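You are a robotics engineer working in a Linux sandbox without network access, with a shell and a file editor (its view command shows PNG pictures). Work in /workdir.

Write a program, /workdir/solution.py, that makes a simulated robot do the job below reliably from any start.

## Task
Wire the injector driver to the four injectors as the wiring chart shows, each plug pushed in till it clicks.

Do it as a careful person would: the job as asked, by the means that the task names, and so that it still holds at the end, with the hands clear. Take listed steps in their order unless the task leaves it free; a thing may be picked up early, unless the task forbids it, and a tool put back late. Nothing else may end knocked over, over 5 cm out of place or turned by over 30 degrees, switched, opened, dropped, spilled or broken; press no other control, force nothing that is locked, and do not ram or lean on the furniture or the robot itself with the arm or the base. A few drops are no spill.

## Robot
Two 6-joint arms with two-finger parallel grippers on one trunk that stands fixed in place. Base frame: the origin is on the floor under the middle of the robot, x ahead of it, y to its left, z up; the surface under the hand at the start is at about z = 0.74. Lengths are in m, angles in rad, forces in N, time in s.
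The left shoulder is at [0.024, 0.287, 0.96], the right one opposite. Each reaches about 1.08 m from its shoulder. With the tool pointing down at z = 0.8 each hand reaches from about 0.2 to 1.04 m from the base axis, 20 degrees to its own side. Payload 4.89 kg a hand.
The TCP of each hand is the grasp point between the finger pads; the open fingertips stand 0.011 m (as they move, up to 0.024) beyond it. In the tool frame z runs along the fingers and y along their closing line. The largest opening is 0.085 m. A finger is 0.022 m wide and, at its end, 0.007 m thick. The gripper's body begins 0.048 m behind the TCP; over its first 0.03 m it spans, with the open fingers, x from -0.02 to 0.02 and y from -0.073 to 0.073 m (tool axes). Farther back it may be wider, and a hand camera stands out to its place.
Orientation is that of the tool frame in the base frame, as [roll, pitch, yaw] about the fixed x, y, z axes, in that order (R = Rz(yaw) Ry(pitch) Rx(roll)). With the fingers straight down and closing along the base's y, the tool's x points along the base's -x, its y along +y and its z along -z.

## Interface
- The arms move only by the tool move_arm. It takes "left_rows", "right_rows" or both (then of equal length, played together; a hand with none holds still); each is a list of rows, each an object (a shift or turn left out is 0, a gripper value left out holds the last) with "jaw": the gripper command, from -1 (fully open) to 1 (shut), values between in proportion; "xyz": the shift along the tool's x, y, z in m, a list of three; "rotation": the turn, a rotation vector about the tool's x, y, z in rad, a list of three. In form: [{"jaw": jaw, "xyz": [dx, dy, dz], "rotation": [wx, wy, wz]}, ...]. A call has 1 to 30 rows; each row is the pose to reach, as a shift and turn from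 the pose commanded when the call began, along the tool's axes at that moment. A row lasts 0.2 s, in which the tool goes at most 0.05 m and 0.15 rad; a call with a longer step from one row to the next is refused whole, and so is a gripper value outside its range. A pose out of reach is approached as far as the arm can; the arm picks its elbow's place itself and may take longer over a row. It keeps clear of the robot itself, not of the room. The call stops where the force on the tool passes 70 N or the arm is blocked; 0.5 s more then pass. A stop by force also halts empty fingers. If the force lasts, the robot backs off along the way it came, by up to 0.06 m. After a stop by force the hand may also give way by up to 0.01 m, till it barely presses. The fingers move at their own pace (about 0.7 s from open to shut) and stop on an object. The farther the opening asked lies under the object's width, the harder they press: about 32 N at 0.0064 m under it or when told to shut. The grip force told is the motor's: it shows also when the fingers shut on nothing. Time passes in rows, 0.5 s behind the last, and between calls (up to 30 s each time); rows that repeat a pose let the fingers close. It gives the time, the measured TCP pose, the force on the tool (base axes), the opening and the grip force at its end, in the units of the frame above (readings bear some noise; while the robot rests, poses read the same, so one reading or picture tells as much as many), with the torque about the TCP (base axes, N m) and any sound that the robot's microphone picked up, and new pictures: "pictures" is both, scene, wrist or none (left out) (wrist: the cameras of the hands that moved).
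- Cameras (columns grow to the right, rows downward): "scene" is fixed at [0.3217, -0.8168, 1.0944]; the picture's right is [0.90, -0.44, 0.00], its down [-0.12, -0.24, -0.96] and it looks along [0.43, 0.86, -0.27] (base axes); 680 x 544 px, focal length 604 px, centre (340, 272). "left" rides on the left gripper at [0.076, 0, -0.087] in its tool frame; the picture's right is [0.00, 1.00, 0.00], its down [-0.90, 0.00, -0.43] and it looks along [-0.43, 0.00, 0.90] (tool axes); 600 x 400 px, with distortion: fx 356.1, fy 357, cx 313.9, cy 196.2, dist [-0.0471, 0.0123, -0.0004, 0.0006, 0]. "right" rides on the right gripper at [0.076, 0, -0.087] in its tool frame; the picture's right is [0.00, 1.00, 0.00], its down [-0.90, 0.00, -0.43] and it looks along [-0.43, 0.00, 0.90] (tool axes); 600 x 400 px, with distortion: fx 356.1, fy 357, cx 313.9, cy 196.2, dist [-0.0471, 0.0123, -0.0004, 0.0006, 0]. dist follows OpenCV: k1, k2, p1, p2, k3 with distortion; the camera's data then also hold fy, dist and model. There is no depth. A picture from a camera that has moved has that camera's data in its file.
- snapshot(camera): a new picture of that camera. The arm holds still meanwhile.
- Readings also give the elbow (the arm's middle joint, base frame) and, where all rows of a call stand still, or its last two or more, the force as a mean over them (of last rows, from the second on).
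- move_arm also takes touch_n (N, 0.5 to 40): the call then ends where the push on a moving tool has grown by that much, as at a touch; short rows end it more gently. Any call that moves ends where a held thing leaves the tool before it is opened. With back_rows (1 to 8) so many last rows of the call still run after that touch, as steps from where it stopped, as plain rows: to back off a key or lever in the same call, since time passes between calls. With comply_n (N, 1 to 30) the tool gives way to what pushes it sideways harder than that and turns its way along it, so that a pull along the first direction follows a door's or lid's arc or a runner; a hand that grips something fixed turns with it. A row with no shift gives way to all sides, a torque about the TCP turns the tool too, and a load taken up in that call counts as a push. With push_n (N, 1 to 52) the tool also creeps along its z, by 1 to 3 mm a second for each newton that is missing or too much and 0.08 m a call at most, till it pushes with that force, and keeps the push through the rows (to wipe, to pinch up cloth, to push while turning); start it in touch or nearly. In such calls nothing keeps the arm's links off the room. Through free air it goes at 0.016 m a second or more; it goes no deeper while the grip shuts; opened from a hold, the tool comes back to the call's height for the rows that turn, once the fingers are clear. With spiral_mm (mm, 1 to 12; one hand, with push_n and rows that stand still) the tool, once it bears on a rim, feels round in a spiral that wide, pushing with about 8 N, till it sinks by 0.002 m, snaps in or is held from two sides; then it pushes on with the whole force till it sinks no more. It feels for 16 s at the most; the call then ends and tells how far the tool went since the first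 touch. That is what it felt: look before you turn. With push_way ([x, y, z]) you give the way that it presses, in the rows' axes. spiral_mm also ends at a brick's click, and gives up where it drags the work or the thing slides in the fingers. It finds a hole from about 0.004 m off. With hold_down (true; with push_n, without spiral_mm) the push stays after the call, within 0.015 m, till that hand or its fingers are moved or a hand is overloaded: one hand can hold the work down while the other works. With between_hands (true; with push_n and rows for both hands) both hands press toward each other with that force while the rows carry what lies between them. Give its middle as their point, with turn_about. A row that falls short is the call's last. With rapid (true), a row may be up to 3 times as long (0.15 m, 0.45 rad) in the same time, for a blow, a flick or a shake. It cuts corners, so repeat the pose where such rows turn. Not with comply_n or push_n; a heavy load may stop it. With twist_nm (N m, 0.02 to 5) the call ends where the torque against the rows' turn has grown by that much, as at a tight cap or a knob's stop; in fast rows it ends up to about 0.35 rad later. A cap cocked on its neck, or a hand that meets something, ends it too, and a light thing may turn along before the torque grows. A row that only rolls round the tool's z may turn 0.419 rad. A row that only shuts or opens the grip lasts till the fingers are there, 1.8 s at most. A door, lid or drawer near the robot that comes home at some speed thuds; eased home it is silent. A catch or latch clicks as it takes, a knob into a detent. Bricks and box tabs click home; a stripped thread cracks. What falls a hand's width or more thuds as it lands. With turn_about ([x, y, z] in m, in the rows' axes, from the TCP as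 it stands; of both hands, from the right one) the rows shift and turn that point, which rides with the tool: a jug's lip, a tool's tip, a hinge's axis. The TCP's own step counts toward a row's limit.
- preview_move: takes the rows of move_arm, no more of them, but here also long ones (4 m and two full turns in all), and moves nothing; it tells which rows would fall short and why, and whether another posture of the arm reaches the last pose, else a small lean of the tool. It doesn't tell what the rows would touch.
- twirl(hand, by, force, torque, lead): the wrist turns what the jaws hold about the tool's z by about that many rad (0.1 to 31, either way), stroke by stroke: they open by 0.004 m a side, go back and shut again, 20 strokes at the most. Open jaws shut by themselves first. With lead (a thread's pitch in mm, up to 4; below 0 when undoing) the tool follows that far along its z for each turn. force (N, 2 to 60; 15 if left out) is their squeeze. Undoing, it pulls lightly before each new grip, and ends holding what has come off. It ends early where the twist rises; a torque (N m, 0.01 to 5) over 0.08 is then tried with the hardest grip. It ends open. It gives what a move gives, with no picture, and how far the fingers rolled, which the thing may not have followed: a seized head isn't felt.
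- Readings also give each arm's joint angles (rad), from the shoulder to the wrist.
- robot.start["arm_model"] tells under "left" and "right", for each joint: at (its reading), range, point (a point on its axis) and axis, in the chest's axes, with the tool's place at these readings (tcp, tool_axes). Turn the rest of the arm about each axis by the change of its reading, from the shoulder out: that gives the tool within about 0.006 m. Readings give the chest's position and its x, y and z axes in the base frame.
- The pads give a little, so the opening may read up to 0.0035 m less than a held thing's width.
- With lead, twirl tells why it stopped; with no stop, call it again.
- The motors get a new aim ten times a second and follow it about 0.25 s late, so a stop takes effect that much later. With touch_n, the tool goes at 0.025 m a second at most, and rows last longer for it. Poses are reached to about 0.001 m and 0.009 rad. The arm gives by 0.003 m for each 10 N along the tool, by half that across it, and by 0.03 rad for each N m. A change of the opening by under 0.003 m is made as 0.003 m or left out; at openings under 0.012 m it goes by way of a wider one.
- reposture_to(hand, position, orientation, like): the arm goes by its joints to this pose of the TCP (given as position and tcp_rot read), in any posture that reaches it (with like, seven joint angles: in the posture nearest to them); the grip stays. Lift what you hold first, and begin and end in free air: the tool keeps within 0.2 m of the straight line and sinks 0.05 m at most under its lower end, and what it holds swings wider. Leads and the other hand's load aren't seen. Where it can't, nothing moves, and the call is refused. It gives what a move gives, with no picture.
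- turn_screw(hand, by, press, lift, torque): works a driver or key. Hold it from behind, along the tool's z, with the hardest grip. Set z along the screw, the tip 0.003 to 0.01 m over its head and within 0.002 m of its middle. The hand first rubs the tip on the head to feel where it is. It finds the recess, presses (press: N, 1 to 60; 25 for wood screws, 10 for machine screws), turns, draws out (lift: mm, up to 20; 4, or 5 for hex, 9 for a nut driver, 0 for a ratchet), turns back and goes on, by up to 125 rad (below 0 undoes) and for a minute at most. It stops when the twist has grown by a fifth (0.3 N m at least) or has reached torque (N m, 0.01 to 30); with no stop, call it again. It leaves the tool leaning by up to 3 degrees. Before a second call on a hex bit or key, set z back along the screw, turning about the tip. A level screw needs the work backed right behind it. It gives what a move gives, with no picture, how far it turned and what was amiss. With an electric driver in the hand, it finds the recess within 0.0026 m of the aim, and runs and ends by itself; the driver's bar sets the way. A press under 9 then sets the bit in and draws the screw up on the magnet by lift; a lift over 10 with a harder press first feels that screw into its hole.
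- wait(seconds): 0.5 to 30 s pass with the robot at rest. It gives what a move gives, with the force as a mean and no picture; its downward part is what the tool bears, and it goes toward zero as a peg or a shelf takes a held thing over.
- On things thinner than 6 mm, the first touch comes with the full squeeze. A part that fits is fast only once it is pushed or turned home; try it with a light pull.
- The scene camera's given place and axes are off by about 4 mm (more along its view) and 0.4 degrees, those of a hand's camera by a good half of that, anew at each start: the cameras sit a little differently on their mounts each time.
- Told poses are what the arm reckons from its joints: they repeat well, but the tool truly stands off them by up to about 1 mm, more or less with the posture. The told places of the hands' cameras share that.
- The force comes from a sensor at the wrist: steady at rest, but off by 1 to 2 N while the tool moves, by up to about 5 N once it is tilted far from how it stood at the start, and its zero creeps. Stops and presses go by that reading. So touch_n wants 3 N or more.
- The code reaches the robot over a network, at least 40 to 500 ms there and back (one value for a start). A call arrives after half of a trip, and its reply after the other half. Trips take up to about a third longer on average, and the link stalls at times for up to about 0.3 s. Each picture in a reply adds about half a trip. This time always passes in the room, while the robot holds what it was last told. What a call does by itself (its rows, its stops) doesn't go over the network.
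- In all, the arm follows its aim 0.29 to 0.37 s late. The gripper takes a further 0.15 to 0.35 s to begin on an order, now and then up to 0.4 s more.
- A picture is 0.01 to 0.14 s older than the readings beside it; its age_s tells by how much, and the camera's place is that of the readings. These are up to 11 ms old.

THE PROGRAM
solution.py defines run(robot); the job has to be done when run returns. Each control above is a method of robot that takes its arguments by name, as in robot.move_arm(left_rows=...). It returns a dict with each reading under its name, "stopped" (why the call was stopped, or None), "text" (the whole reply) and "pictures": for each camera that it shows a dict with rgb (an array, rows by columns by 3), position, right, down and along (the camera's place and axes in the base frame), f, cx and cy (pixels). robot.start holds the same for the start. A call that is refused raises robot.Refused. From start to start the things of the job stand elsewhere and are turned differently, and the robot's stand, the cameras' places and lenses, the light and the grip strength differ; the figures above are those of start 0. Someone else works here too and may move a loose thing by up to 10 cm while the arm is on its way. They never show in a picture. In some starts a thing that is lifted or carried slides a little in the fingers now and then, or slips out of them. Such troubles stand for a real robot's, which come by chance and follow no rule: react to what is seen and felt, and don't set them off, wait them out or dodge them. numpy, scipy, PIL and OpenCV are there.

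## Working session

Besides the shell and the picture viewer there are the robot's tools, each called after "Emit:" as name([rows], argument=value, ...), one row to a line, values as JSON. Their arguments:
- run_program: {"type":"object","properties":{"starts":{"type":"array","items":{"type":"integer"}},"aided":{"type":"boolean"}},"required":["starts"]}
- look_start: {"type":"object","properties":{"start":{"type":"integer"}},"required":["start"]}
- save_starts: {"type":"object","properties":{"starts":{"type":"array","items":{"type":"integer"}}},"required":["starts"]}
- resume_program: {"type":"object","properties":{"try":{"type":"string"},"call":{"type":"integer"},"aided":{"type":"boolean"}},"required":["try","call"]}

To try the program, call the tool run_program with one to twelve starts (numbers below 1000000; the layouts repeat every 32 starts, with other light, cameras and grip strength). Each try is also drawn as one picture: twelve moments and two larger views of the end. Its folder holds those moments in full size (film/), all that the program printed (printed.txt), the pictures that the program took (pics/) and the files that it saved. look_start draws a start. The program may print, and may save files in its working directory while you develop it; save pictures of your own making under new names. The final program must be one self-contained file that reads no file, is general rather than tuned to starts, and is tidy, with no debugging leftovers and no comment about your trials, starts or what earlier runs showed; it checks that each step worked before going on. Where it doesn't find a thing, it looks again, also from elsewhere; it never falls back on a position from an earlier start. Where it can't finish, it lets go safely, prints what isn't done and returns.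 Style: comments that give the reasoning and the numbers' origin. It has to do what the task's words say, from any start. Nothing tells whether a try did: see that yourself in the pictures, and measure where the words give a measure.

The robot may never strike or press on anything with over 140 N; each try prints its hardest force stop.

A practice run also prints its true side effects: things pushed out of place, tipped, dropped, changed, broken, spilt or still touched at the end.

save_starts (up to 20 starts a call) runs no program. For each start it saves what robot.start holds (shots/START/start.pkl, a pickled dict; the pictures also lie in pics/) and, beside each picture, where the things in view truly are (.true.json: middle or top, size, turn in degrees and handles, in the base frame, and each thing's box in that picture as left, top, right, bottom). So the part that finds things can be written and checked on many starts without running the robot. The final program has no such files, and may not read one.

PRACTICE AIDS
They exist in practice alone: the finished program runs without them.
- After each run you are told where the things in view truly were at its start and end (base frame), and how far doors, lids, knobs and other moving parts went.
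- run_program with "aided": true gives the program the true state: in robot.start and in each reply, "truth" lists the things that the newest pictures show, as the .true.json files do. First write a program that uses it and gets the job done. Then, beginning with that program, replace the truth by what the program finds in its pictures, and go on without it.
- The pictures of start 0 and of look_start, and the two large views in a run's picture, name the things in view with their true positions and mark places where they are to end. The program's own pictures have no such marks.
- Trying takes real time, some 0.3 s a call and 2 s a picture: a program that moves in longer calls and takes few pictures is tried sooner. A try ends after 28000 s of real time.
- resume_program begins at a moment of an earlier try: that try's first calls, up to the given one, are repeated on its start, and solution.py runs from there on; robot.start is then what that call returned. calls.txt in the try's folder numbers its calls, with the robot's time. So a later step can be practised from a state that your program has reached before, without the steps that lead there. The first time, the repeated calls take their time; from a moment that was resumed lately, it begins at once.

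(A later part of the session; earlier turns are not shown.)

```bash
cd /workdir; cat src/a_base.py src/b_sockets.py
```

```text
"""Wire the injector driver to the four injectors as the wiring chart shows.

Both hand cameras are first calibrated on their own fingers. They then find the two rows of
sockets and read the chart. Lead by lead, the left hand takes the round plug and the right hand
the square one; each plug is lined up with its socket by sight, pushed in till it clicks and
tried with a light pull. A last look checks all eight plugs.

Lengths are in m, angles in rad, forces in N. Sizes of the parts were measured in calibrated
close-up pictures; those of the robot come from its description.
"""
import itertools
from collections import Counter
from dataclasses import dataclass, field, replace
from functools import cache, cached_property

import cv2
import numpy as np
from scipy import ndimage
from scipy.optimize import least_squares
from scipy.sparse.csgraph import minimum_spanning_tree
from scipy.spatial import cKDTree
from scipy.spatial.transform import Rotation

# ---------------------------------------------------------------- geometry

X, Y, Z = np.eye(3)
DEG = np.pi / 180
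HANDS = ("left", "right")
BENCH_GUESS = 0.74          # from the robot's description; the sockets' height refines it


def turn(vector):
    return Rotation.from_rotvec(vector).as_matrix()


def unit(v):
    return v / np.maximum(np.linalg.norm(v, axis=-1, keepdims=True), 1e-12)


def wrap(angle):
    return (angle + np.pi) % (2 * np.pi) - np.pi


class Pose:
    """A rigid frame: origin p and axes R (columns)."""

    def __init__(self, p=(0, 0, 0), R=np.eye(3)):
        self.p, self.R = np.array(p, float), np.array(R, float)

    def __call__(self, points):
        return np.asarray(points) @ self.R.T + self.p

    def __mul__(self, other):
        return Pose(self(other.p), self.R @ other.R)

    def local(self, points):
        return (np.asarray(points) - self.p) @ self.R

    def inverse(self):
        return Pose(-self.p @ self.R, self.R.T)

    def moved(self, shift):
        return Pose(self.p + shift, self.R)

    def nudged(self, step):
        """Shifted by step[:3] and turned by step[3:], both in its own axes."""
        return self * Pose(step[:3], turn(step[3:]))

    def step_to(self, other):
        return np.r_[self.local(other.p), Rotation.from_matrix(self.R.T @ other.R).as_rotvec()]

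    @property
    def heading(self):
        return np.arctan2(self.R[1, 0], self.R[0, 0])


def level(p, heading):
    return Pose(p, turn(heading * Z))


def tool_axes(heading=0.0, pitch=0.0, roll=0.0):
    """Fingers down and the camera looking along heading; pitch swings the fingertips ahead,
    roll swings them to the left."""
    return turn(heading * Z) @ turn(roll * X) @ turn(-pitch * Y) @ np.diag([-1.0, 1.0, -1.0])


# ---------------------------------------------------------------- cameras

# A hand camera's place and axes (right, down, along) in its tool frame, as described.
NOMINAL_MOUNT = Pose([0.0758, 0, -0.087], Rotation.from_euler("xyz", [-0.445, 0, np.pi / 2]).as_matrix())


def camera_at(place, heading=0.0, pitch=0.0):
    """The tool pose that puts its camera at this place."""
    axes = tool_axes(heading, pitch)
    return Pose(np.asarray(place) - axes @ NOMINAL_MOUNT.p, axes)


def sample(image, pixels):
    return ndimage.map_coordinates(image, [pixels[..., 1], pixels[..., 0]], order=1, mode="nearest")


def peak_offset(before, at, after):
    """Where the parabola through three equally spaced values peaks."""
    return np.clip(0.5 * (before - after) / np.minimum(before - 2 * at + after, -1e-9), -1, 1)


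# Hue (degrees) at which each lead's colour fades in, is full, still full, and has faded out. The
# bench (205) and the driver's housing (200) lie just short of the blue lead (218).
HUES = {"red": (-25, -15, 14, 24), "yellow": (26, 35, 62, 75),
        "green": (105, 120, 160, 172), "blue": (206, 213, 240, 255)}
COLOURS = tuple(HUES)
BENCH_COLOUR = np.array([0.86, 1.0, 1.09])      # red : green : blue where grey things look grey


def others(colour):
    return [other for other in COLOURS if other != colour]


class View:
    """A picture with the pose of the camera that took it."""

    def __init__(self, picture, camera, white=(1, 1, 1)):
        self.picture, self.camera, self.white = picture, camera, white
        self.rgb = np.asarray(picture["rgb"], np.float32) / np.float32(white)
        self.grey = self.rgb.mean(2)
        self.K = np.array([[picture["f"], 0, picture["cx"]],
                           [0, picture.get("fy", picture["f"]), picture["cy"]], [0, 0, 1]])
        self.dist = np.array(picture.get("dist", np.zeros(5)), float)

    @cached_property
    def value(self):
        return self.rgb.max(2)

    @cached_property
    def tint(self):
        """For each lead, how much of its colour each pixel has."""
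        hue = cv2.cvtColor(cv2.GaussianBlur(self.rgb, (0, 0), 0.6), cv2.COLOR_RGB2HSV)[..., 0]
        chroma = self.value - self.rgb.min(2)
        return {colour: np.float32(chroma * np.interp((hue + 60) % 360 - 60, band, [0, 1, 1, 0]))
                for colour, band in HUES.items()}

    @cached_property
    def mask(self):
        """The leads are 60 to 80 % saturated, in a glare 30 %; the bench 20 %."""
        return {colour: np.float32(tint > 0.25 * self.value + 9) for colour, tint in self.tint.items()}

    def shows(self, points, margin=0):
        pixels = self.project(points)
        return ((pixels > margin) & (pixels < np.subtract(self.grey.shape[::-1], margin + 1))).all(-1)

    def project(self, points, camera=None):
        q = (camera or self.camera).local(points)
        depth = np.maximum(q[..., 2], 1e-4)
        x, y = np.clip(q[..., 0] / depth, -3, 3), np.clip(q[..., 1] / depth, -3, 3)
        k1, k2, p1, p2, k3 = self.dist
        r = x * x + y * y
        gain = 1 + r * (k1 + r * (k2 + r * k3))
        u = x * gain + 2 * p1 * x * y + p2 * (r + 2 * x * x)
        v = y * gain + p1 * (r + 2 * y * y) + 2 * p2 * x * y
        return np.stack([u * self.K[0, 0] + self.K[0, 2], v * self.K[1, 1] + self.K[1, 2]], -1)

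    def rays(self, pixels):
        q = cv2.undistortPoints(np.array(pixels, float).reshape(-1, 1, 2), self.K, self.dist)[:, 0]
        return np.c_[q, np.ones(len(q))] @ self.camera.R.T

    def on_plane(self, pixels, point, normal=Z):
        rays = self.rays(pixels)
        return self.camera.p + rays * ((point - self.camera.p) @ normal / (rays @ normal))[:, None]

    def resample(self, image, points):
        """The image's values at a grid of points in space; 0 outside the picture."""
        pixels = self.project(points).astype(np.float32)
        return cv2.remap(image, pixels[..., 0], pixels[..., 1], cv2.INTER_LINEAR)


def find_edges(image, pixels, normals, reach):
    """The steepest rise of the image along each normal: its pixel and its slope."""
    steps = np.arange(-reach - 1, reach + 1.01, 0.25)
    profile = sample(image, pixels[:, None] + steps[:, None] * normals[:, None])
    slope = 4 * ndimage.gaussian_filter1d(profile, 3, axis=1, order=1, mode="nearest")
    i, k = np.arange(len(pixels)), slope[:, 4:-4].argmax(1) + 4
    offset = steps[k] + 0.25 * peak_offset(slope[i, k - 1], slope[i, k], slope[i, k + 1])
    return pixels + offset[:, None] * normals, slope[i, k]


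def finger_outline(opening):
    """Points on the outline of the open finger pads (tool frame), the edges' directions and
    their outer sides. A pad is 22 x 37.3 x 6.5 mm, with rounded corners at its tip."""
    y = opening / 2
    edges = [([-0.011, y, -0.024], [-0.011, y, 0.004], 14, -X),
             ([-0.007, y, 0.0104], [0.007, y, 0.0104], 8, Z),
             ([0.00914, y + 0.001, 0.0095], [0.00914, y + 0.0055, 0.0095], 6, X),
             ([0.011, y + 0.00645, -0.003], [0.011, y + 0.00645, 0.005], 4, Y),
             ([-0.011, y + 0.0008, -0.0269], [-0.011, y + 0.0024, -0.0269], 3, -Z)]
    rows = [np.array([point, np.subtract(b, a), outside]) * [1, side, 1]
            for side in (-1, 1) for a, b, count, outside in edges for point in np.linspace(a, b, count)]
    return np.array(rows).transpose(1, 0, 2)


def calibrate_mount(picture, opening):
    """The camera's true pose in the tool frame, from where it sees the open fingers, and the
    share of their outline that agrees. Mounts are off by some 2.5 mm and 0.25 degrees."""
    view = View(picture, NOMINAL_MOUNT)
    bright = cv2.GaussianBlur(view.value, (0, 0), 0.7)
    points, along, outside = finger_outline(opening)
    pixels = view.project(points)
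    normals = unit((view.project(points + 0.01 * along) - pixels)[:, ::-1] * [1, -1])
    normals *= np.sign(((view.project(points + 0.001 * outside) - pixels) * normals).sum(1))[:, None]

    shifts = np.mgrid[-32:33, -32:33].reshape(2, -1).T[:, None]
    contrast = np.log((sample(bright, pixels + shifts + 2 * normals) + 10)
                      / (sample(bright, pixels + shifts - 2 * normals) + 10)).clip(-0.3, 0.7)
    found, weight, step = pixels.copy(), np.ones(len(pixels)), np.zeros(6)
    for finger in (points[:, 1] < 0, points[:, 1] > 0):
        found[finger] += shifts[contrast[:, finger].mean(1).argmax(), 0]

    def miss(step):
        return ((view.project(points, NOMINAL_MOUNT.nudged(step)) - found) * normals).sum(1)

    spread = np.repeat([0.0025, 0.004], 3)
    for loss, reach in (("soft_l1", 4), ("soft_l1", 2), ("cauchy", 2)):
        step = least_squares(lambda s: np.r_[miss(s) * weight / 0.25, s / spread], step,
                             x_scale=0.001, loss=loss, f_scale=1.5).x
        found, slope = find_edges(bright, view.project(points, NOMINAL_MOUNT.nudged(step)), normals, reach)
        weight = slope > 10
    return NOMINAL_MOUNT.nudged(step), np.mean(weight & (abs(miss(step)) < 0.5))


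# ---------------------------------------------------------------- sockets

@dataclass(frozen=True)
class Kind:
    """One end of a lead, and the row of sockets that takes it."""
    name: str
    hand: str
    labels: str         # printed by the sockets, from the robot's left to its right
    pitch: float        # from socket to socket
    height: float       # of the sockets over the bench
    width: float        # of the plug's body


ROUND = Kind("round", "left", "ABCD", 0.048, 0.045, 0.016)
SQUARE = Kind("square", "right", "1234", 0.054, 0.128, 0.018)
KINDS = (SQUARE, ROUND)
MATE = {ROUND: SQUARE, SQUARE: ROUND}
SIDE = {ROUND: 1, SQUARE: -1}                       # the driver stands to the left of the injectors
ENDS = list(itertools.product(COLOURS, KINDS))      # an end of a lead is its colour and its kind


def socket_poses(kind, row):
    """The four sockets of a row. Like the row's, their x points into the face."""
    return [row.moved(row.R[:, 1] * kind.pitch * (1.5 - i)) for i in range(4)]


def face_grid(half, step):
    ticks = np.arange(-round(half / step), round(half / step) + 1) * step
    return ticks[None, :, None] * Y + ticks[:, None, None] * Z


def socket_pattern(kind, grid):
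    """How a socket looks: a dark 9.5 mm hole in a grey panel, or a black 13.4 x 8 mm slot with
    a darker lip in a light 22 x 18 mm plate on a black head."""
    y, z = abs(grid[..., 1]), abs(grid[..., 2])

    def inside(distance):
        return np.clip(0.5 - distance / 0.0008, 0, 1)

    if kind is ROUND:
        return np.float32(1 - inside(np.hypot(y, z) - 0.00475))
    return np.float32(inside(np.maximum(y - 0.011, z - 0.009))
                      - 0.3 * inside(np.maximum(y - 0.0077, z - 0.005))
                      - 0.8 * inside(np.maximum(y - 0.0067, z - 0.004)))


def match_socket(view, kind, socket, reach=0.004, half=0.009):
    """The pixel of the socket expected at this pose, and how well it matches (up to 1)."""
    step = 0.0004
    pattern = socket_pattern(kind, face_grid(half, step))
    patch = view.resample(view.grey, socket(face_grid(half + reach, step)))
    score = cv2.matchTemplate(patch, pattern, cv2.TM_CCOEFF_NORMED)
    i, j = np.add(np.unravel_index(score[1:-1, 1:-1].argmax(), score[1:-1, 1:-1].shape), 1)
    middle = len(score) // 2
    y, z = j - middle + peak_offset(*score[i, j - 1:j + 2]), i - middle + peak_offset(*score[i - 1:i + 2, j])
    return view.project(socket([0, y * step, z * step])), float(score[i, j])


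def find_row(view, kind):
    """A first pose for a row: four dark spots like its sockets, in line at its height and pitch."""
    log = np.log(view.grey + 15)
    spots = []
    for size in (1.5, 2.5, 4.0):
        dark = cv2.GaussianBlur(log, (0, 0), 1.6 * size) - cv2.GaussianBlur(log, (0, 0), size)
        spots.append(np.argwhere((dark == ndimage.maximum_filter(dark, 7)) & (dark > 0.04))[:, ::-1])
    spots = np.vstack(spots)
    if len(spots) < 4:
        return None
    plane = (BENCH_GUESS + kind.height) * Z
    places, scores = [], []
    for place in view.on_plane(spots, plane):
        if 0.08 < view.camera.local(place)[2] < 0.7 and place[0] - view.camera.p[0] > 0.05:
            pixel, score = match_socket(view, kind, level(place, 0), reach=0.002, half=0.012)
            if score > 0.6:
                places.append(view.on_plane(pixel, plane)[0])
                scores.append(score)
    places, scores = np.array(places), np.array(scores)
    best, best_score = None, 0.7
    for first, last in itertools.permutations(places, 2):
        span = first - last
        stretch = abs(np.linalg.norm(span) / (3 * kind.pitch) - 1)
        if stretch > 0.05 or unit(span)[1] < 0.8:
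            continue
        near = np.linalg.norm(np.linspace(first, last, 4)[:, None] - places, axis=2) < 0.003
        score = (near * scores).max(1).mean() - stretch
        if near.any(1).all() and score > best_score:
            best, best_score = level((first + last) / 2, np.arctan2(-span[0], span[1])), score
    return best


def refine_row(views, kind, row):
    """The row's pose from several close views, or None if they don't bear it out."""
    for _ in range(2):
        seen = []
        for view in views:
            for i, socket in enumerate(socket_poses(kind, row)):
                pixel, score = match_socket(view, kind, socket, reach=0.008)
                if score > 0.8:
                    seen.append((view, i, pixel))
        if len(seen) < 6 or len({i for _, i, _ in seen}) < 4:
            return None

        def miss(x):
            sockets = socket_poses(kind, level(x[:3], x[3]))
            return np.concatenate([view.project(sockets[i].p) - pixel for view, i, pixel in seen])

        x = least_squares(miss, np.r_[row.p, row.heading], x_scale=0.001, loss="soft_l1").x
        row = level(x[:3], x[3])
    return row if np.median(abs(miss(x))) < 2 else None
```

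```bash
cd /workdir; cat src/c_chart.py src/d_plugs.py src/e_site.py
```

```text
# ---------------------------------------------------------------- the chart

def arc(x, y, rx, ry, start, end):
    angles = np.linspace(start, end, 12) * DEG
    return list(zip(x + rx * np.cos(angles), y - ry * np.sin(angles)))


# The labels as pen strokes in a unit square (x to the right, y down).
STROKES = {
    "A": [[(0, 1), (0.5, 0), (1, 1)], [(0.17, 0.7), (0.83, 0.7)]],
    "B": [[(0, 0.48), (0, 0)] + arc(0.55, 0.24, 0.37, 0.24, 90, -90),
          arc(0.6, 0.74, 0.4, 0.26, 90, -90) + [(0, 1), (0, 0.48), (0.6, 0.48)]],
    "C": [arc(0.55, 0.5, 0.55, 0.5, 35, 325)],
    "D": [[(0, 1), (0, 0)] + arc(0.4, 0.5, 0.6, 0.5, 90, -90) + [(0, 1)]],
    "1": [[(0.05, 0.2), (0.52, 0), (0.52, 1)], [(0, 1), (1, 1)]],
    "2": [arc(0.5, 0.26, 0.48, 0.26, 165, -35) + [(0.15, 0.78), (0, 1), (1, 1)]],
    "3": [arc(0.48, 0.24, 0.46, 0.24, 160, -95), arc(0.5, 0.74, 0.5, 0.26, 95, -165)],
    "4": [[(0.76, 1), (0.76, 0), (0.62, 0), (0, 0.74), (1, 0.74)]],
}


def squared(ink):
    """Ink cropped and stretched to a standard square, with zero mean and unit length."""
    x, y, width, height = cv2.boundingRect(np.uint8(ink > 0.5))
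    small = cv2.resize(np.float32(ink[y:y + height, x:x + width]), (24, 24), interpolation=cv2.INTER_AREA)
    small = cv2.GaussianBlur(small, (0, 0), 1.2).ravel()
    return unit(small - small.mean())


def drawn(label):
    lines = [np.int32(np.array(stroke) * [55, 80] + 12) for stroke in STROKES[label]]
    return squared(cv2.polylines(np.zeros((104, 80), np.uint8), lines, False, 1, 15))


def find_bar(view, colour):
    """The two ends of the longest straight bar of this colour on white card."""
    best, best_length = None, 50
    for contour in cv2.findContours(np.uint8(view.mask[colour]), cv2.RETR_EXTERNAL, cv2.CHAIN_APPROX_NONE)[0]:
        middle, (length, width), angle = cv2.minAreaRect(contour)
        if length < width:
            length, width, angle = width, length, angle + 90
        if length < best_length or not 9 * width < length or cv2.contourArea(contour) < 0.6 * length * width:
            continue
        way = np.array([np.cos(angle * DEG), np.sin(angle * DEG)])
        line = middle + np.linspace(-0.5, 0.5, 21)[:, None] * length * way
        beside = np.vstack([line + side * (width / 2 + 3) * way[::-1] * [1, -1] for side in (-1, 1)])
        card = np.array([np.percentile(sample(view.rgb[..., k], beside), 70) for k in range(3)])
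        if card.min() > 0.8 * card.max() and card[2] < 1.14 * card[0]:
            best, best_length = line[[0, -1]], length
    return best


def read_chart(view):
    """For each lead's colour the index of its socket in either row, or None if that isn't clear.
    Each line of the chart is a letter, a coloured bar and a digit."""
    bars = {colour: find_bar(view, colour) for colour in COLOURS}
    if any(bar is None for bar in bars.values()):
        return None
    for colour, bar in bars.items():        # the reader's left end first
        first, second = view.rays(bar)
        bars[colour] = bar if np.cross(first, second)[2] < 0 else bar[::-1]
    order = sorted(COLOURS, key=lambda colour: -unit(view.rays(bars[colour].mean(0)))[0, 2])
    # Straightened, a bar is 4.4 times as long as the lines are apart.
    ends = np.float32([(x, 60 + 60 * line) for line in range(4) for x in (80, 344)])
    straighten = cv2.findHomography(np.vstack([bars[colour] for colour in order]), ends)[0]
    if straighten is None:
        return None
    sheet = cv2.warpPerspective(view.grey, straighten, (424, 300), flags=cv2.INTER_CUBIC)
    wiring = {colour: {} for colour in COLOURS}
    for kind, column in ((ROUND, 55), (SQUARE, 369)):
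        scores = []
        for line in range(4):
            cell = sheet[60 * line + 30:60 * line + 91, column - 30:column + 31]
            marks, count = ndimage.label(cell < np.percentile(cell, [3, 80]).mean())
            central = np.bincount(marks[19:42, 19:42].ravel(), minlength=count + 2)[1:]
            if central.max() < 30:
                return None
            glyph = squared(marks == central.argmax() + 1)
            scores.append([glyph @ drawn(label) for label in kind.labels])
        ranked = sorted((sum(scores[line][i] for line, i in enumerate(choice)), choice)
                        for choice in itertools.permutations(range(4)))
        if ranked[-1][0] < 4 * 0.6 or ranked[-1][0] - ranked[-2][0] < 0.15:
            return None
        for colour, i in zip(order, ranked[-1][1]):
            wiring[colour][kind] = i
    return wiring


# ---------------------------------------------------------------- plugs

# A plug's frame has its origin in the middle of the coloured body, x toward the nose and, on the
# square plug, z toward the metal latch, which has to be on top in the socket.
BODY = 0.013        # half the body's length
NOSE = 0.010
BOOT = 0.0123
PLUG_RADIUS = 0.008
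LEAD_RADIUS = 0.0023


def ring(x, radius):
    angles = np.linspace(0, 2 * np.pi, 24, endpoint=False)
    return np.c_[np.full(24, x), radius * np.cos(angles), radius * np.sin(angles)]


def grid(xs, ys, zs):
    return np.array(list(itertools.product(xs, ys, zs)), float)


def rounded_box(half, radius):
    corner = np.subtract(half, radius) + radius * unit(grid(*[[0, 1]] * 3)[1:])
    return np.vstack([corner * signs for signs in grid(*[[-1, 1]] * 3)])


BODY_SHAPE = {ROUND: np.vstack([ring(-BODY, 0.0071), ring(-0.0116, 0.008), ring(0.0116, 0.008), ring(BODY, 0.0071)]),
              SQUARE: rounded_box([BODY, 0.009, 0.008], 0.0018)}
BOOT_SHAPE = np.vstack([ring(-BODY, 0.00475), ring(-BODY - BOOT, 0.0029)])


@dataclass(eq=False)
class Plug:
    colour: str
    kind: Kind
    pose: Pose
    quality: float      # share of its outline that the picture bore out
    misfit: float       # mean distance of the outline from the picture's edges, in pixels
    view: View

    @property
    def end(self):
        return self.colour, self.kind

    @cached_property
    def shows_latch(self):
        """The latch shows as a patch without the plug's colour, near the nose."""
        def tint(points):
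            return np.percentile(sample(self.view.tint[self.colour], self.view.project(self.pose(points))), 75)

        patch = grid([0.004, 0.006, 0.008], [-0.001, 0, 0.001], [0.0088])
        plain = grid([-0.009, -0.006, -0.003], [-0.004, 0, 0.004], [0.008])
        return bool(unit(self.pose.local(self.view.camera.p))[2] > 0.4 and tint(patch) < 0.5 * tint(plain))

    @property
    def upright(self):
        return self.kind is ROUND or self.pose.R[2, 2] > 0.7 and self.shows_latch

    @property
    def box(self):
        return self.pose, [-0.024, -0.008, -0.008], [0.022, 0.008, 0.008]


def outline(view, shape, pose):
    """Points of a convex shape on its outline in the picture, their pixels and outward normals."""
    pixels = view.project(pose(shape))
    hull = cv2.convexHull(np.float32(pixels), returnPoints=False)[:, 0]
    hull = np.r_[hull, hull[0]]
    sides = np.diff(pixels[hull], axis=0)
    run_up = np.r_[0, np.cumsum(np.linalg.norm(sides, axis=1))]
    at = np.interp(np.arange(0.1, run_up[-1], 1.5), run_up, np.arange(len(hull)))
    k, share = at.astype(int), at[:, None] % 1
    points = shape[hull[k]] * (1 - share) + shape[hull[k + 1]] * share
    return points, view.project(pose(points)), unit(sides[k, ::-1] * [1, -1])


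def clear_of(pixels, rim):
    return np.array([cv2.pointPolygonTest(np.float32(rim), (u, v), True) < -2 for u, v in pixels])


def fit_plug(view, colour, kind, pose, spread, reaches=(4, 3, 2), expected=None):
    """Fit the outlines of the coloured body and of the black boot to the picture, starting from
    pose. spread tells how far the plug may be from the expected pose (shifts, then turns)."""
    expected = expected or pose
    for reach in reaches:
        body, boot = outline(view, BODY_SHAPE[kind], pose), outline(view, BOOT_SHAPE, pose)
        from_behind = pose.local(view.camera.p)[0] < -0.03
        parts = []
        for (points, pixels, normals), image, seen in (
                (body, -view.tint[colour], clear_of(body[1], boot[1])),
                (boot, view.value, clear_of(boot[1], body[1]) | from_behind)):
            found, slope = find_edges(image, pixels, normals, reach)
            weight = (slope > 5) & view.shows(pose(points), 3)
            parts.append([array[seen] for array in (points, normals, found, weight)])
        points, normals, found, weight = (np.concatenate(arrays) for arrays in zip(*parts))

        def miss(step):
            return ((view.project(expected.nudged(step)(points)) - found) * normals).sum(1)

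        def residuals(step):
            # Neighbouring edge points err together, so each counts for little; far ones hardly.
            m = miss(step)
            return np.r_[weight * m / np.sqrt(1 + (2 * m / reach) ** 2), step / spread]

        step = least_squares(residuals, expected.step_to(pose), x_scale=spread, max_nfev=12).x
        pose = expected.nudged(step)
    distance = np.where(weight, abs(miss(step)), 2).clip(0, 2)
    return Plug(colour, kind, pose, np.mean(distance < 1), distance.mean(), view)


def fit_lying(view, colour, kind, pose, reaches=(4, 3, 2)):
    """Fit a plug that lies on the bench. A square one that shows no latch may lie on its side."""
    spread = np.array([0.005, 0.005, 0.0006, 0.02, 0.03, 0.3])
    flat = fit_plug(view, colour, kind, pose, spread, reaches)
    if flat.upright:
        return flat
    facing = pose.nudged([0, 0, 0.001, -np.copysign(np.pi / 2, pose.local(view.camera.p)[1]), 0, 0])
    on_side = fit_plug(view, colour, kind, facing, spread[[0, 2, 1, 3, 5, 4]], reaches)
    return on_side if on_side.shows_latch or on_side.misfit < flat.misfit else flat


def find_plugs(view, colour, bench):
    """The plugs of this colour on the bench, best first; each is fitted as either kind."""
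    mask = view.mask[colour]
    holes, _ = ndimage.label(mask == 0)
    solid = np.uint8((mask > 0) | (np.bincount(holes.ravel())[holes] < 500))        # fill the latch in
    thickness = cv2.distanceTransform(solid, cv2.DIST_L2, 5)
    pixels = np.argwhere((thickness > 2.9) & (ndimage.maximum_filter(thickness, 81) < 34))[:, ::-1]
    if not len(pixels):
        return []
    places = view.on_plane(pixels, (bench + PLUG_RADIUS) * Z)
    radius = thickness[pixels[:, 1], pixels[:, 0]] * view.camera.local(places)[:, 2] / view.K[0, 0]
    places = places[(radius > 0.004) & (radius < 0.015)]
    places = places[np.unique(np.round(places[:, :2] / 0.003), axis=0, return_index=True)[1]][:600]
    if not len(places):
        return []

    # What a plug shows: a body of its colour with none beside it, a black boot, and its lead.
    black = np.float32(view.value < 0.6 * np.percentile(view.value, 60)) * (1 - mask)
    probes = [(mask, grid([-0.011, -0.004, 0.004, 0.011], [-0.0055, 0.0055], [0.003])),
              (black, grid([-0.023, -0.0205, -0.018], [-0.001, 0.001], [0.001])),
              (1 - mask, np.vstack([grid([-0.01, 0, 0.01], [-0.016, 0.016], [0]), grid([0.023], [-0.005, 0, 0.005], [0])])),
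              (cv2.dilate(mask, np.ones((3, 3))), grid([-0.034, -0.031], [0], [0]))]
    headings = np.arange(0, 360, 10) * DEG
    turns = Rotation.from_rotvec(headings[:, None] * Z).as_matrix()
    score = np.prod([0.15 + 0.85 * sample(image, view.project(
        places[:, None, None] + np.einsum("hij,pj->hpi", turns, points))).mean(2) for image, points in probes], 0)
    plugs = []
    while score.max() > 0.3 and len(plugs) < 4:
        i, k = np.unravel_index(score.argmax(), score.shape)
        score[np.linalg.norm(places - places[i], axis=1) < 0.018] = 0
        plugs.append({kind: fit_lying(view, colour, kind, level(places[i], headings[k])) for kind in KINDS})
    plugs = [fits for fits in plugs if max(plug.quality for plug in fits.values()) > 0.55]
    return sorted(plugs, key=lambda fits: min(plug.misfit for plug in fits.values()))


# ---------------------------------------------------------------- the work place

LEAD_LENGTH = 0.515         # between the middles of a lead's plugs when it lies straight
TAUT = LEAD_LENGTH - 0.01   # the same with its kinks left in
TETHER = 0.44               # how far a plugged lead reaches after its bend at the socket
FRONT = -0.24               # the bench's edge is 0.29 before the sockets; plugs are put no nearer it
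HANDS_APART = 0.3           # two cameras and two wrists have to fit between the hands
PAD_HALF, PAD_THICKNESS = 0.011, 0.008

# Boxes (back, half width, top) behind each row's face: the housing or rail, and its bolted foot.
FIXTURES = {ROUND: [(0.1, 0.104, 0.08), (0.1, 0.125, 0.012)],
            SQUARE: [(0.07, 0.107, 0.049), (0.07, 0.095, 0.142), (0.07, 0.13, 0.012)]}


def tip_reach(opening):
    """How far the fingertips stand beyond the TCP. They swing on links 57.5 mm long, from the
    11 mm told for the open hand to the 24 mm told as the most."""
    return np.sqrt(0.0575 ** 2 - (opening / 2 - 0.0057) ** 2) - 0.0333


@cache
def gripper_hull(opening):
    """Points all over the outside of the fingers, knuckles, wrist and camera (tool frame)."""
    tip, pad = tip_reach(opening), opening / 2 + PAD_THICKNESS
    edge = np.array([(PAD_HALF, pad, tip), (PAD_HALF, pad, tip - 0.018), (0.014, pad + 0.012, tip - 0.038),
                     (0.02, pad + 0.023, tip - 0.05), (0.02, 0.066, -0.07)])
    edge = np.linspace(edge[:-1], edge[1:], 8).reshape(-1, 3)
    wrist = [ring(z, radius)[::2, ::-1] for z, radius in np.linspace((-0.07, 0.04), (-0.16, 0.046), 7)]
    camera = grid([0.06, 0.08, 0.1], [-0.02, 0.02], [-0.12, -0.1, -0.08])
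    return np.vstack([edge * signs for signs in grid([-1, 1], [-1, 1], [1])] + wrist + [camera])


def clearance(points, boxes):
    """The least distance of the points from the boxes, each a frame and two corners."""
    return min((np.linalg.norm(frame.local(points) - frame.local(points).clip(low, high), axis=1).min()
                for frame, low, high in boxes), default=1)


class Site:
    """The fixed things. The frame lies on the bench, midway between the outermost sockets; its x
    points into their faces."""

    def __init__(self, rows):
        self.rows, self.wiring = rows, None
        self.bench = np.mean([row.p[2] - kind.height for kind, row in rows.items()])
        middle = (socket_poses(ROUND, rows[ROUND])[0].p + socket_poses(SQUARE, rows[SQUARE])[-1].p) / 2
        self.frame = level([*middle[:2], self.bench], np.mean([row.heading for row in rows.values()]))
        self.boxes = [(row, [0, -half, -1], [back, half, top - kind.height])
                      for kind, row in rows.items() for back, half, top in FIXTURES[kind]]
        self.boxes.append((self.frame, [0.1, -1, 0], [1, 1, 1]))       # the chart stands back there

    def viewpoint(self, place, pitch):
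        return camera_at(self.frame(place), self.frame.heading, pitch * DEG)

    def socket(self, colour, kind):
        return socket_poses(kind, self.rows[kind])[self.wiring[colour][kind]]

    def seat(self, colour, kind, out=0.0):
        """The pose of a plug that is home, or that far short of it."""
        return self.socket(colour, kind) * Pose(-(BODY + out) * X)

    def is_home(self, plug):
        """Within 2 mm, twice the error of a sighting."""
        return self.seat(*plug.end).local(plug.pose.p)[0] > -0.002

    def plug_boxes(self, ends):
        """The room that plugs take in their sockets, with the stiff first piece of their leads."""
        return [(self.socket(*end), [-0.07, -0.009, -0.009], [0, 0.009, 0.009]) for end in ends]

    @cached_property
    def bows(self):
        """The ground plan of each lead once it is wired. It is stiff, so it leaves both sockets
        straight and stands out in half an ellipse; its sag takes a twentieth of its length."""
        bows, angles = {}, np.linspace(0, np.pi, 25)[:, None]
        for colour in COLOURS:
            first, last = (self.seat(colour, kind).p[:2] for kind in KINDS)
            across = (first + last) / 2 + np.cos(angles) * (first - last) / 2
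            curves = across - np.arange(0, 0.3, 0.002)[:, None, None] * np.sin(angles) * self.frame.R[:2, 0]
            lengths = np.linalg.norm(np.diff(curves, axis=1), axis=2).sum(1)
            bows[colour] = np.float32(curves[abs(lengths - 0.97 * LEAD_LENGTH).argmin()])
        return bows

    def front_of(self, colours):
        """How far the bows of these leads come forward, as the frame's x."""
        return min((((self.bows[colour] - self.frame.p[:2]) @ self.frame.R[:2, 0]).min() for colour in colours),
                   default=0)

    def outside_bows(self, point, colours):
        """How far outside the bows of these leads a point lies; negative inside one."""
        return min((-cv2.pointPolygonTest(self.bows[colour], (point[0], point[1]), True) for colour in colours), default=1)
```

```bash
cd /workdir; cat src/f_layout.py src/g_grips.py src/h_plan.py
```

```text
# ---------------------------------------------------------------- how the leads lie

def lying_over(view, colour):
    """The leads that cut this one's picture in pieces, once for each cut: they lie over it."""
    contours = cv2.findContours(np.uint8(view.mask[colour]), cv2.RETR_EXTERNAL, cv2.CHAIN_APPROX_NONE)[0]
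    pieces = sorted((contour[:, 0] for contour in contours if len(contour) > 40), key=len)[-12:]
    widths, cuts = np.zeros((len(pieces) + 1,) * 2), {}
    for i, j in itertools.combinations(range(len(pieces)), 2):
        distance, nearest = cKDTree(pieces[i]).query(pieces[j])
        k = distance.argmin()
        widths[i, j], cuts[i, j] = distance[k], np.linspace(pieces[i][nearest[k]], pieces[j][k], 30)
    for pair in np.argwhere(minimum_spanning_tree(widths * (widths < 130)).toarray()):
        shares = {other: sample(view.mask[other], cuts[min(pair), max(pair)]).mean() for other in others(colour)}
        if sum(shares.values()) > 0.3:
            yield from (other for other, share in shares.items() if share > 0.12)


class Layout:
    """What views of the bench show of the loose ends, each a colour and a kind."""

    def __init__(self, site, ends):
        self.site, self.ends = site, ends
        self.colours = [colour for colour in COLOURS if any((colour, kind) in ends for kind in KINDS)]
        self.views = []
        self.spots = {colour: [] for colour in self.colours}    # each spot: the sightings of one plug
        self.plugs = {}                                         # by colour and kind
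        self.over = Counter()                                   # sightings of an upper lead over a lower

    def add(self, view):
        self.views.append(view)
        self.over.update((upper, lower) for lower in COLOURS for upper in lying_over(view, lower))
        for colour, spots in self.spots.items():
            seats = [self.site.seat(colour, kind).p for kind in KINDS if (colour, kind) not in self.ends]
            for fits in find_plugs(view, colour, self.site.bench):
                place = fits[ROUND].pose.p
                x, y, _ = self.site.frame.local(place)
                if not (-0.32 < x < 0 and abs(y) < 0.56) or any(
                        np.linalg.norm(view.on_plane(view.project(place), seat) - seat) < 0.015 for seat in seats):
                    continue        # not on the open bench, or only seen against it from a socket
                same = [spot for spot in spots if np.linalg.norm(spot[0][ROUND].pose.p - place) < 0.015]
                if same:
                    same[0].append(fits)
                else:
                    spots.append([fits])
            self.plugs[colour] = self.tell_apart(spots, [kind for kind in KINDS if (colour, kind) in self.ends])

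    def tell_apart(self, spots, kinds):
        """Which spot is which end: by the fit of its outline, and by whether it shows a latch. On
        its side a square plug looks much like a round one; then the side of the bench decides."""
        def best(spot, kind):
            return min((fits[kind] for fits in spot), key=lambda plug: (not plug.upright, plug.misfit))

        def merit(spot, kind):
            if spot is None:
                return 0
            latch = np.mean([fits[SQUARE].shows_latch for fits in spot])
            plug = best(spot, kind)
            return (2 - plug.misfit + 0.1 * len(spot) + 0.3 * (latch if kind is SQUARE else 1 - latch)
                    + SIDE[kind] * self.site.frame.local(plug.pose.p)[1].clip(-0.15, 0.15))

        choice = max(itertools.permutations(spots + [None] * len(kinds), len(kinds)),
                     key=lambda choice: sum(map(merit, choice, kinds)))
        return {kind: best(spot, kind) for spot, kind in zip(choice, kinds) if spot}

    def lacks(self, colour):
        return any((colour, kind) in self.ends and kind not in self.plugs[colour] for kind in KINDS)

    def boxes(self, colours):
        return [plug.box for colour in colours for plug in self.plugs[colour].values()]

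    @cached_property
    def traces(self):
        traces = {}
        for colour in self.colours:
            points = [np.zeros((0, 3))]
            for view in self.views:
                pixels = np.argwhere(cv2.erode(view.mask[colour], np.ones((3, 3))))[:, ::-1]
                if len(pixels):
                    points.append(view.on_plane(pixels, (self.site.bench + LEAD_RADIUS) * Z))
            traces[colour] = cKDTree(np.unique(np.round(np.vstack(points)[:, :2] / 0.002), axis=0) * 0.002)
        return traces

    def gap(self, points, colours):
        """How far each point is from the nearest lead of these colours, seen from above."""
        return np.min([self.traces[colour].query(points[..., :2], distance_upper_bound=0.06)[0] for colour in colours]
                      + [np.full(points.shape[:-1], 0.06)], 0)


def leads_at(view, points, colours):
    pixels = view.project(points)
    return sum((sample(view.mask[colour], pixels) for colour in colours), np.zeros(len(points))) > 0.5


# ---------------------------------------------------------------- grips

HOVER = 0.06        # from this far short of a plug, the hand's camera has it in mid-picture


@dataclass(frozen=True)
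class Grip:
    """A way to take a plug from above."""
    width: float        # of the plug between the pads
    depth: float        # how far the fingertips reach past its axis
    pitch: float
    yaw: float = 0.0    # of the tool against the plug; at 0 the camera is over the lead
    back: float = 0.0   # from the middle of the body to the middle of the pads

    @property
    def opening(self):
        return self.width + 0.008       # 4 mm a side is twice the error of a close sighting

    def tool(self, plug):
        heading = plug.heading + self.yaw
        axes = tool_axes(heading, self.pitch)
        return Pose(level(plug.p, heading)(-self.back * X), axes) * Pose((self.depth - tip_reach(self.width)) * Z)

    def room(self, plug, boxes):
        """The gripper's least distance from the boxes on its way in."""
        hull = np.vstack([gripper_hull(self.opening) - short * Z for short in (0, HOVER / 2, HOVER)])
        return clearance(self.tool(plug)(hull), boxes)


def side_grip(kind, pitch, tips=0.001):
    """The firm grip, with the lowest corner of the fingertips this high over the bench. The pads
    sit a little back, so that the hand stays off the socket's face when the plug is home."""
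    depth = (PLUG_RADIUS - tips - PAD_HALF * np.sin(pitch)) / np.cos(pitch)
    return Grip(kind.width, depth, pitch, back=0.003)


def end_grip(pitch, yaw, back=0.0):
    """A pinch on the two ends of the body, just above the nose and the boot (4.75 mm in radius).
    It is good enough to shift a plug, and needs no room beside it."""
    return Grip(2 * BODY, -0.0048, pitch, yaw, back)


def boot_grip(pitch):
    """For shifting a plug whose body lies too close to something."""
    return replace(side_grip(ROUND, pitch), width=0.009, back=BODY + PAD_HALF + 0.002)


def rolling_grips(heading):
    """Two pinches on the ends of a square plug, 80 degrees apart about its axis: from one to the
    other it tips onto its next face. They keep off the corners of its nose, 7.8 mm out."""
    yaw = -np.copysign(np.pi / 2, heading)
    return [replace(end_grip(pitch * DEG, yaw), depth=-0.008) for pitch in (40, -40)]


# Best first. Leaning by more than 25 degrees, the pinch would squeeze a round plug out sideways.
EASY_GRIPS = [end_grip(pitch * DEG, yaw * DEG) for pitch in (10, 18, 0) for yaw in (-90, 90)]
SHIFTING_GRIPS = (EASY_GRIPS + [boot_grip(pitch * DEG) for pitch in (0, 15, 30)]
                  + [end_grip(pitch * DEG, yaw * DEG, back) for yaw in (-90, 90)
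                     for pitch, back in ((10, 0.007), (18, 0.007), (25, 0), (25, 0.007), (-15, 0))])


def beside(plug):
    """Points beside a plug where a lead would come under the fingers of the side grip."""
    aside = np.linspace(0.01, 0.019, 5)
    points = grid(np.linspace(-0.014, 0.008, 7), np.r_[aside, -aside], [LEAD_RADIUS - PLUG_RADIUS])
    return level(plug.p, plug.heading)(points)


# ---------------------------------------------------------------- planning

@dataclass
class Progress:
    """What is known of the job so far, mostly by end."""
    lean: dict = field(default_factory=dict)            # the tool's pitch that reaches the socket
    plugged: set = field(default_factory=set)
    balked: set = field(default_factory=set)            # couldn't be taken where it lies
    shifted: Counter = field(default_factory=Counter)
    missed: set = field(default_factory=set)            # ends with a grip that didn't hold them
    over: Counter = field(default_factory=Counter)      # as in Layout, with older sightings fading
    rolls: Counter = field(default_factory=Counter)     # by colour, since the lead was last laid out
    setbacks: Counter = field(default_factory=Counter)  # by colour

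    @property
    def wired(self):
        return [colour for colour in COLOURS if all((colour, kind) in self.plugged for kind in KINDS)]

    def firm_grip(self, plug):
        grip = side_grip(plug.kind, self.lean[plug.end])
        return grip if plug.upright else replace(grip, width=0.017)     # 16 or 18 mm, as it comes


class Planner:
    """Decides, from one overview, in which order to work and where to put plugs. Wherever it
    appears, wired holds the leads that will be wired by the time a plug is wanted."""

    def __init__(self, site, layout, progress):
        self.site, self.layout, self.progress = site, layout, progress

    def fixed_boxes(self, wired):
        return self.site.boxes + self.site.plug_boxes(self.progress.plugged | set(itertools.product(wired, KINDS)))

    def has_room(self, plug, pose, wired=()):
        """Whether the hand could take the plug in this pose, and roll it over if need be. Beyond
        these headings the wrist would run out of turn, or the camera would face the fixtures."""
        heading = wrap(pose.heading - self.site.frame.heading)
        grips = [self.progress.firm_grip(plug)] + ([] if plug.upright else rolling_grips(heading))
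        return (-60 * DEG < SIDE[plug.kind] * heading < 140 * DEG
                and all(grip.room(pose, self.fixed_boxes(wired)) > 0.004 for grip in grips))

    def awkward(self, plug, wired):
        """Whether the plug has to be shifted before it can be taken."""
        layout, pose = self.layout, plug.pose
        if plug.end in self.progress.balked or not self.has_room(plug, pose, wired):
            return True
        mate = layout.plugs[plug.colour].get(MATE[plug.kind])
        if mate:
            own, other = (SIDE[plug.kind] * self.site.frame.local(p)[1] for p in (pose.p, mate.pose.p))
            if own - other < HANDS_APART and own < -other:
                return True
        later = set(layout.colours) - {plug.colour, *wired}
        return not self.progress.shifted[plug.end] and (
            self.progress.firm_grip(plug).room(pose, layout.boxes(later)) < 0.001
            or plug.kind is ROUND and layout.gap(beside(pose), later).min() < 0.002
            or self.site.outside_bows(pose.p, wired) < 0.025)

    def shifting_grips(self, plug, wired=()):
        """The grips to shift the plug by that have room, best first."""
        loose = self.layout.boxes(set(self.layout.colours) - {plug.colour, *wired})
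        grips = [grip for grip in SHIFTING_GRIPS
                 if abs(wrap(plug.pose.heading + grip.yaw - self.site.frame.heading)) < 120 * DEG
                 and grip.room(plug.pose, self.fixed_boxes(wired)) > 0.003 and grip.room(plug.pose, loose) > 0.001]
        return sorted(grips, key=lambda grip: (plug.end, grip) in self.progress.missed)

    def free_place(self, plug, wired, around):
        """Where to shift a plug, and at what cost (as a length): not far, clear of the leads
        around it, and so that neither end of its lead will lie under a wired one."""
        site, layout, side, start = self.site, self.layout, SIDE[plug.kind], plug.pose.p
        places = site.frame(grid(np.arange(FRONT, -0.075, 0.01), side * np.arange(0.08, 0.4, 0.015), [PLUG_RADIUS]))
        paths = np.linspace(start, places, 40)
        way = np.linalg.norm(places - start, axis=1)
        cost = way + (way < 0.015) + 20 * (0.03 - layout.gap(places, around)).clip(0)
        cost += 20 * (0.02 - layout.gap(places - 0.03 * side * site.frame.R[:, 1], around)).clip(0)
        for colour in around:
            # Lifted over a lead that is wired earlier, it would be carried off on that one.
            harmful = colour in wired or self.progress.over[colour, plug.colour] > 1
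            cost += (layout.gap(paths, [colour]).min(0) < 0.004) * (1 if harmful else 0.06)
            for other in layout.plugs[colour].values():
                cost += 10 * (0.04 - np.linalg.norm(places - other.pose.p, axis=1)).clip(0)
        ends = [places]
        mate = layout.plugs[plug.colour].get(MATE[plug.kind])
        if mate:        # best of all the lead stays straight and its other end where it is
            span = np.linalg.norm(mate.pose.p - places, axis=1)
            ends.append(places + (mate.pose.p - places) * (LEAD_LENGTH / span).clip(0, 1)[:, None])
            cost += abs(span - span.clip(TAUT, LEAD_LENGTH)) + 10 * (HANDS_APART + 0.05 - span).clip(0)
        elif (plug.colour, MATE[plug.kind]) in self.progress.plugged:
            span = np.linalg.norm(site.seat(plug.colour, MATE[plug.kind]).p - places, axis=1)
            cost += 50 * (span - TETHER).clip(0)
        for end in ends:
            cost += 10 * (0.04 - np.array([site.outside_bows(place, wired) for place in end])).clip(0)
        for i in cost.argsort():
            pose = level(places[i], site.frame.heading + side * np.pi / 2)
            if self.has_room(plug, pose.moved(0.012 * site.frame.R[:, 0]), wired):
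                break
        return cost[i], pose

    def plan(self):
        """The lead to wire next, and the plugs to shift before that, with their new places. Upper
        leads go before those under them; among such orders the one with the least shifting wins."""
        layout, progress = self.layout, self.progress
        awkward, free_place, grips = cache(self.awkward), cache(self.free_place), cache(self.shifting_grips)

        def shut_in(plug, wired):
            return (set(EASY_GRIPS).isdisjoint(grips(plug, frozenset(wired)))
                    or self.site.outside_bows(plug.pose.p, wired) < 0.02 + plug.kind.height / 2)

        def weigh(order):
            cost, shifts = 0, []
            for i, colour in enumerate(order):
                wired, later = frozenset([*progress.wired, *order[:i]]), order[i + 1:]
                for lower in wired:
                    # Where one lead can't help riding on another, least harm is done if that one
                    # is the very first, which has the shortest way, and the rider follows at once.
                    delay = i - (order.index(lower) if lower in order else -1) + (lower != [*progress.wired, *order][0])
                    cost += 0.25 * delay * min(progress.over[colour, lower], 6)
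                if any((colour, kind) in progress.plugged for kind in KINDS):
                    cost += 3 * i
                elif not layout.plugs[colour]:
                    cost += 10 * len(later)
                cost += 2 * max(progress.setbacks[colour] - 3, 0) * len(later)
                for plug in layout.plugs[colour].values():
                    if awkward(plug, wired):
                        # It can wait for its own turn, unless a wired lead would shut it in.
                        due = next(k for k in range(i + 1) if k == i or shut_in(plug, order[:k + 1]))
                        length, place = free_place(plug, wired, frozenset(order[due:]) - {colour})
                        cost += 0.05 + length
                        shifts += [(plug, place)] * (due == 0)
            return cost, order, shifts

        cost, order, shifts = min(map(weigh, itertools.permutations(layout.colours)), key=lambda plan: plan[0])
        print("  order", order, round(cost, 2), len(shifts))  #DEV
        return order[0], shifts

    def resting_places(self, colour):
        """Where to put down the ends of a lead that aren't plugged: clear of the other leads, and
        with little slack, or the lead would bulge over the bench's edge."""
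        site, loose = self.site, set(self.layout.colours) - {colour, *self.progress.wired}
        kinds = [kind for kind in KINDS if (colour, kind) not in self.progress.plugged]

        def poses(middle):
            return {kind: site.frame * level(middle + SIDE[kind] * TAUT / 2 * Y, SIDE[kind] * np.pi / 2)
                    for kind in kinds}

        def merit(middle):
            total = -0.01 * np.linalg.norm(middle[:2] - [FRONT + 0.02, 0])
            for kind, pose in poses(middle).items():
                total += min(0.02, self.layout.gap(beside(pose), loose).min(),
                             site.outside_bows(pose.p, self.progress.wired) - 0.025)
                if len(kinds) == 1:
                    span = np.linalg.norm(site.seat(colour, MATE[kind]).p - pose.p)
                    total -= 5 * abs(span - np.clip(span, TETHER - 0.06, TETHER))
            return total

        lanes = np.arange(FRONT, -0.195 if len(kinds) == 2 else -0.11, 0.01)
        aside = np.linspace(-1, 1, 21) * (0.05 if len(kinds) == 2 else 0.2)
        return poses(max(grid(lanes, aside, [PLUG_RADIUS]), key=merit))
```

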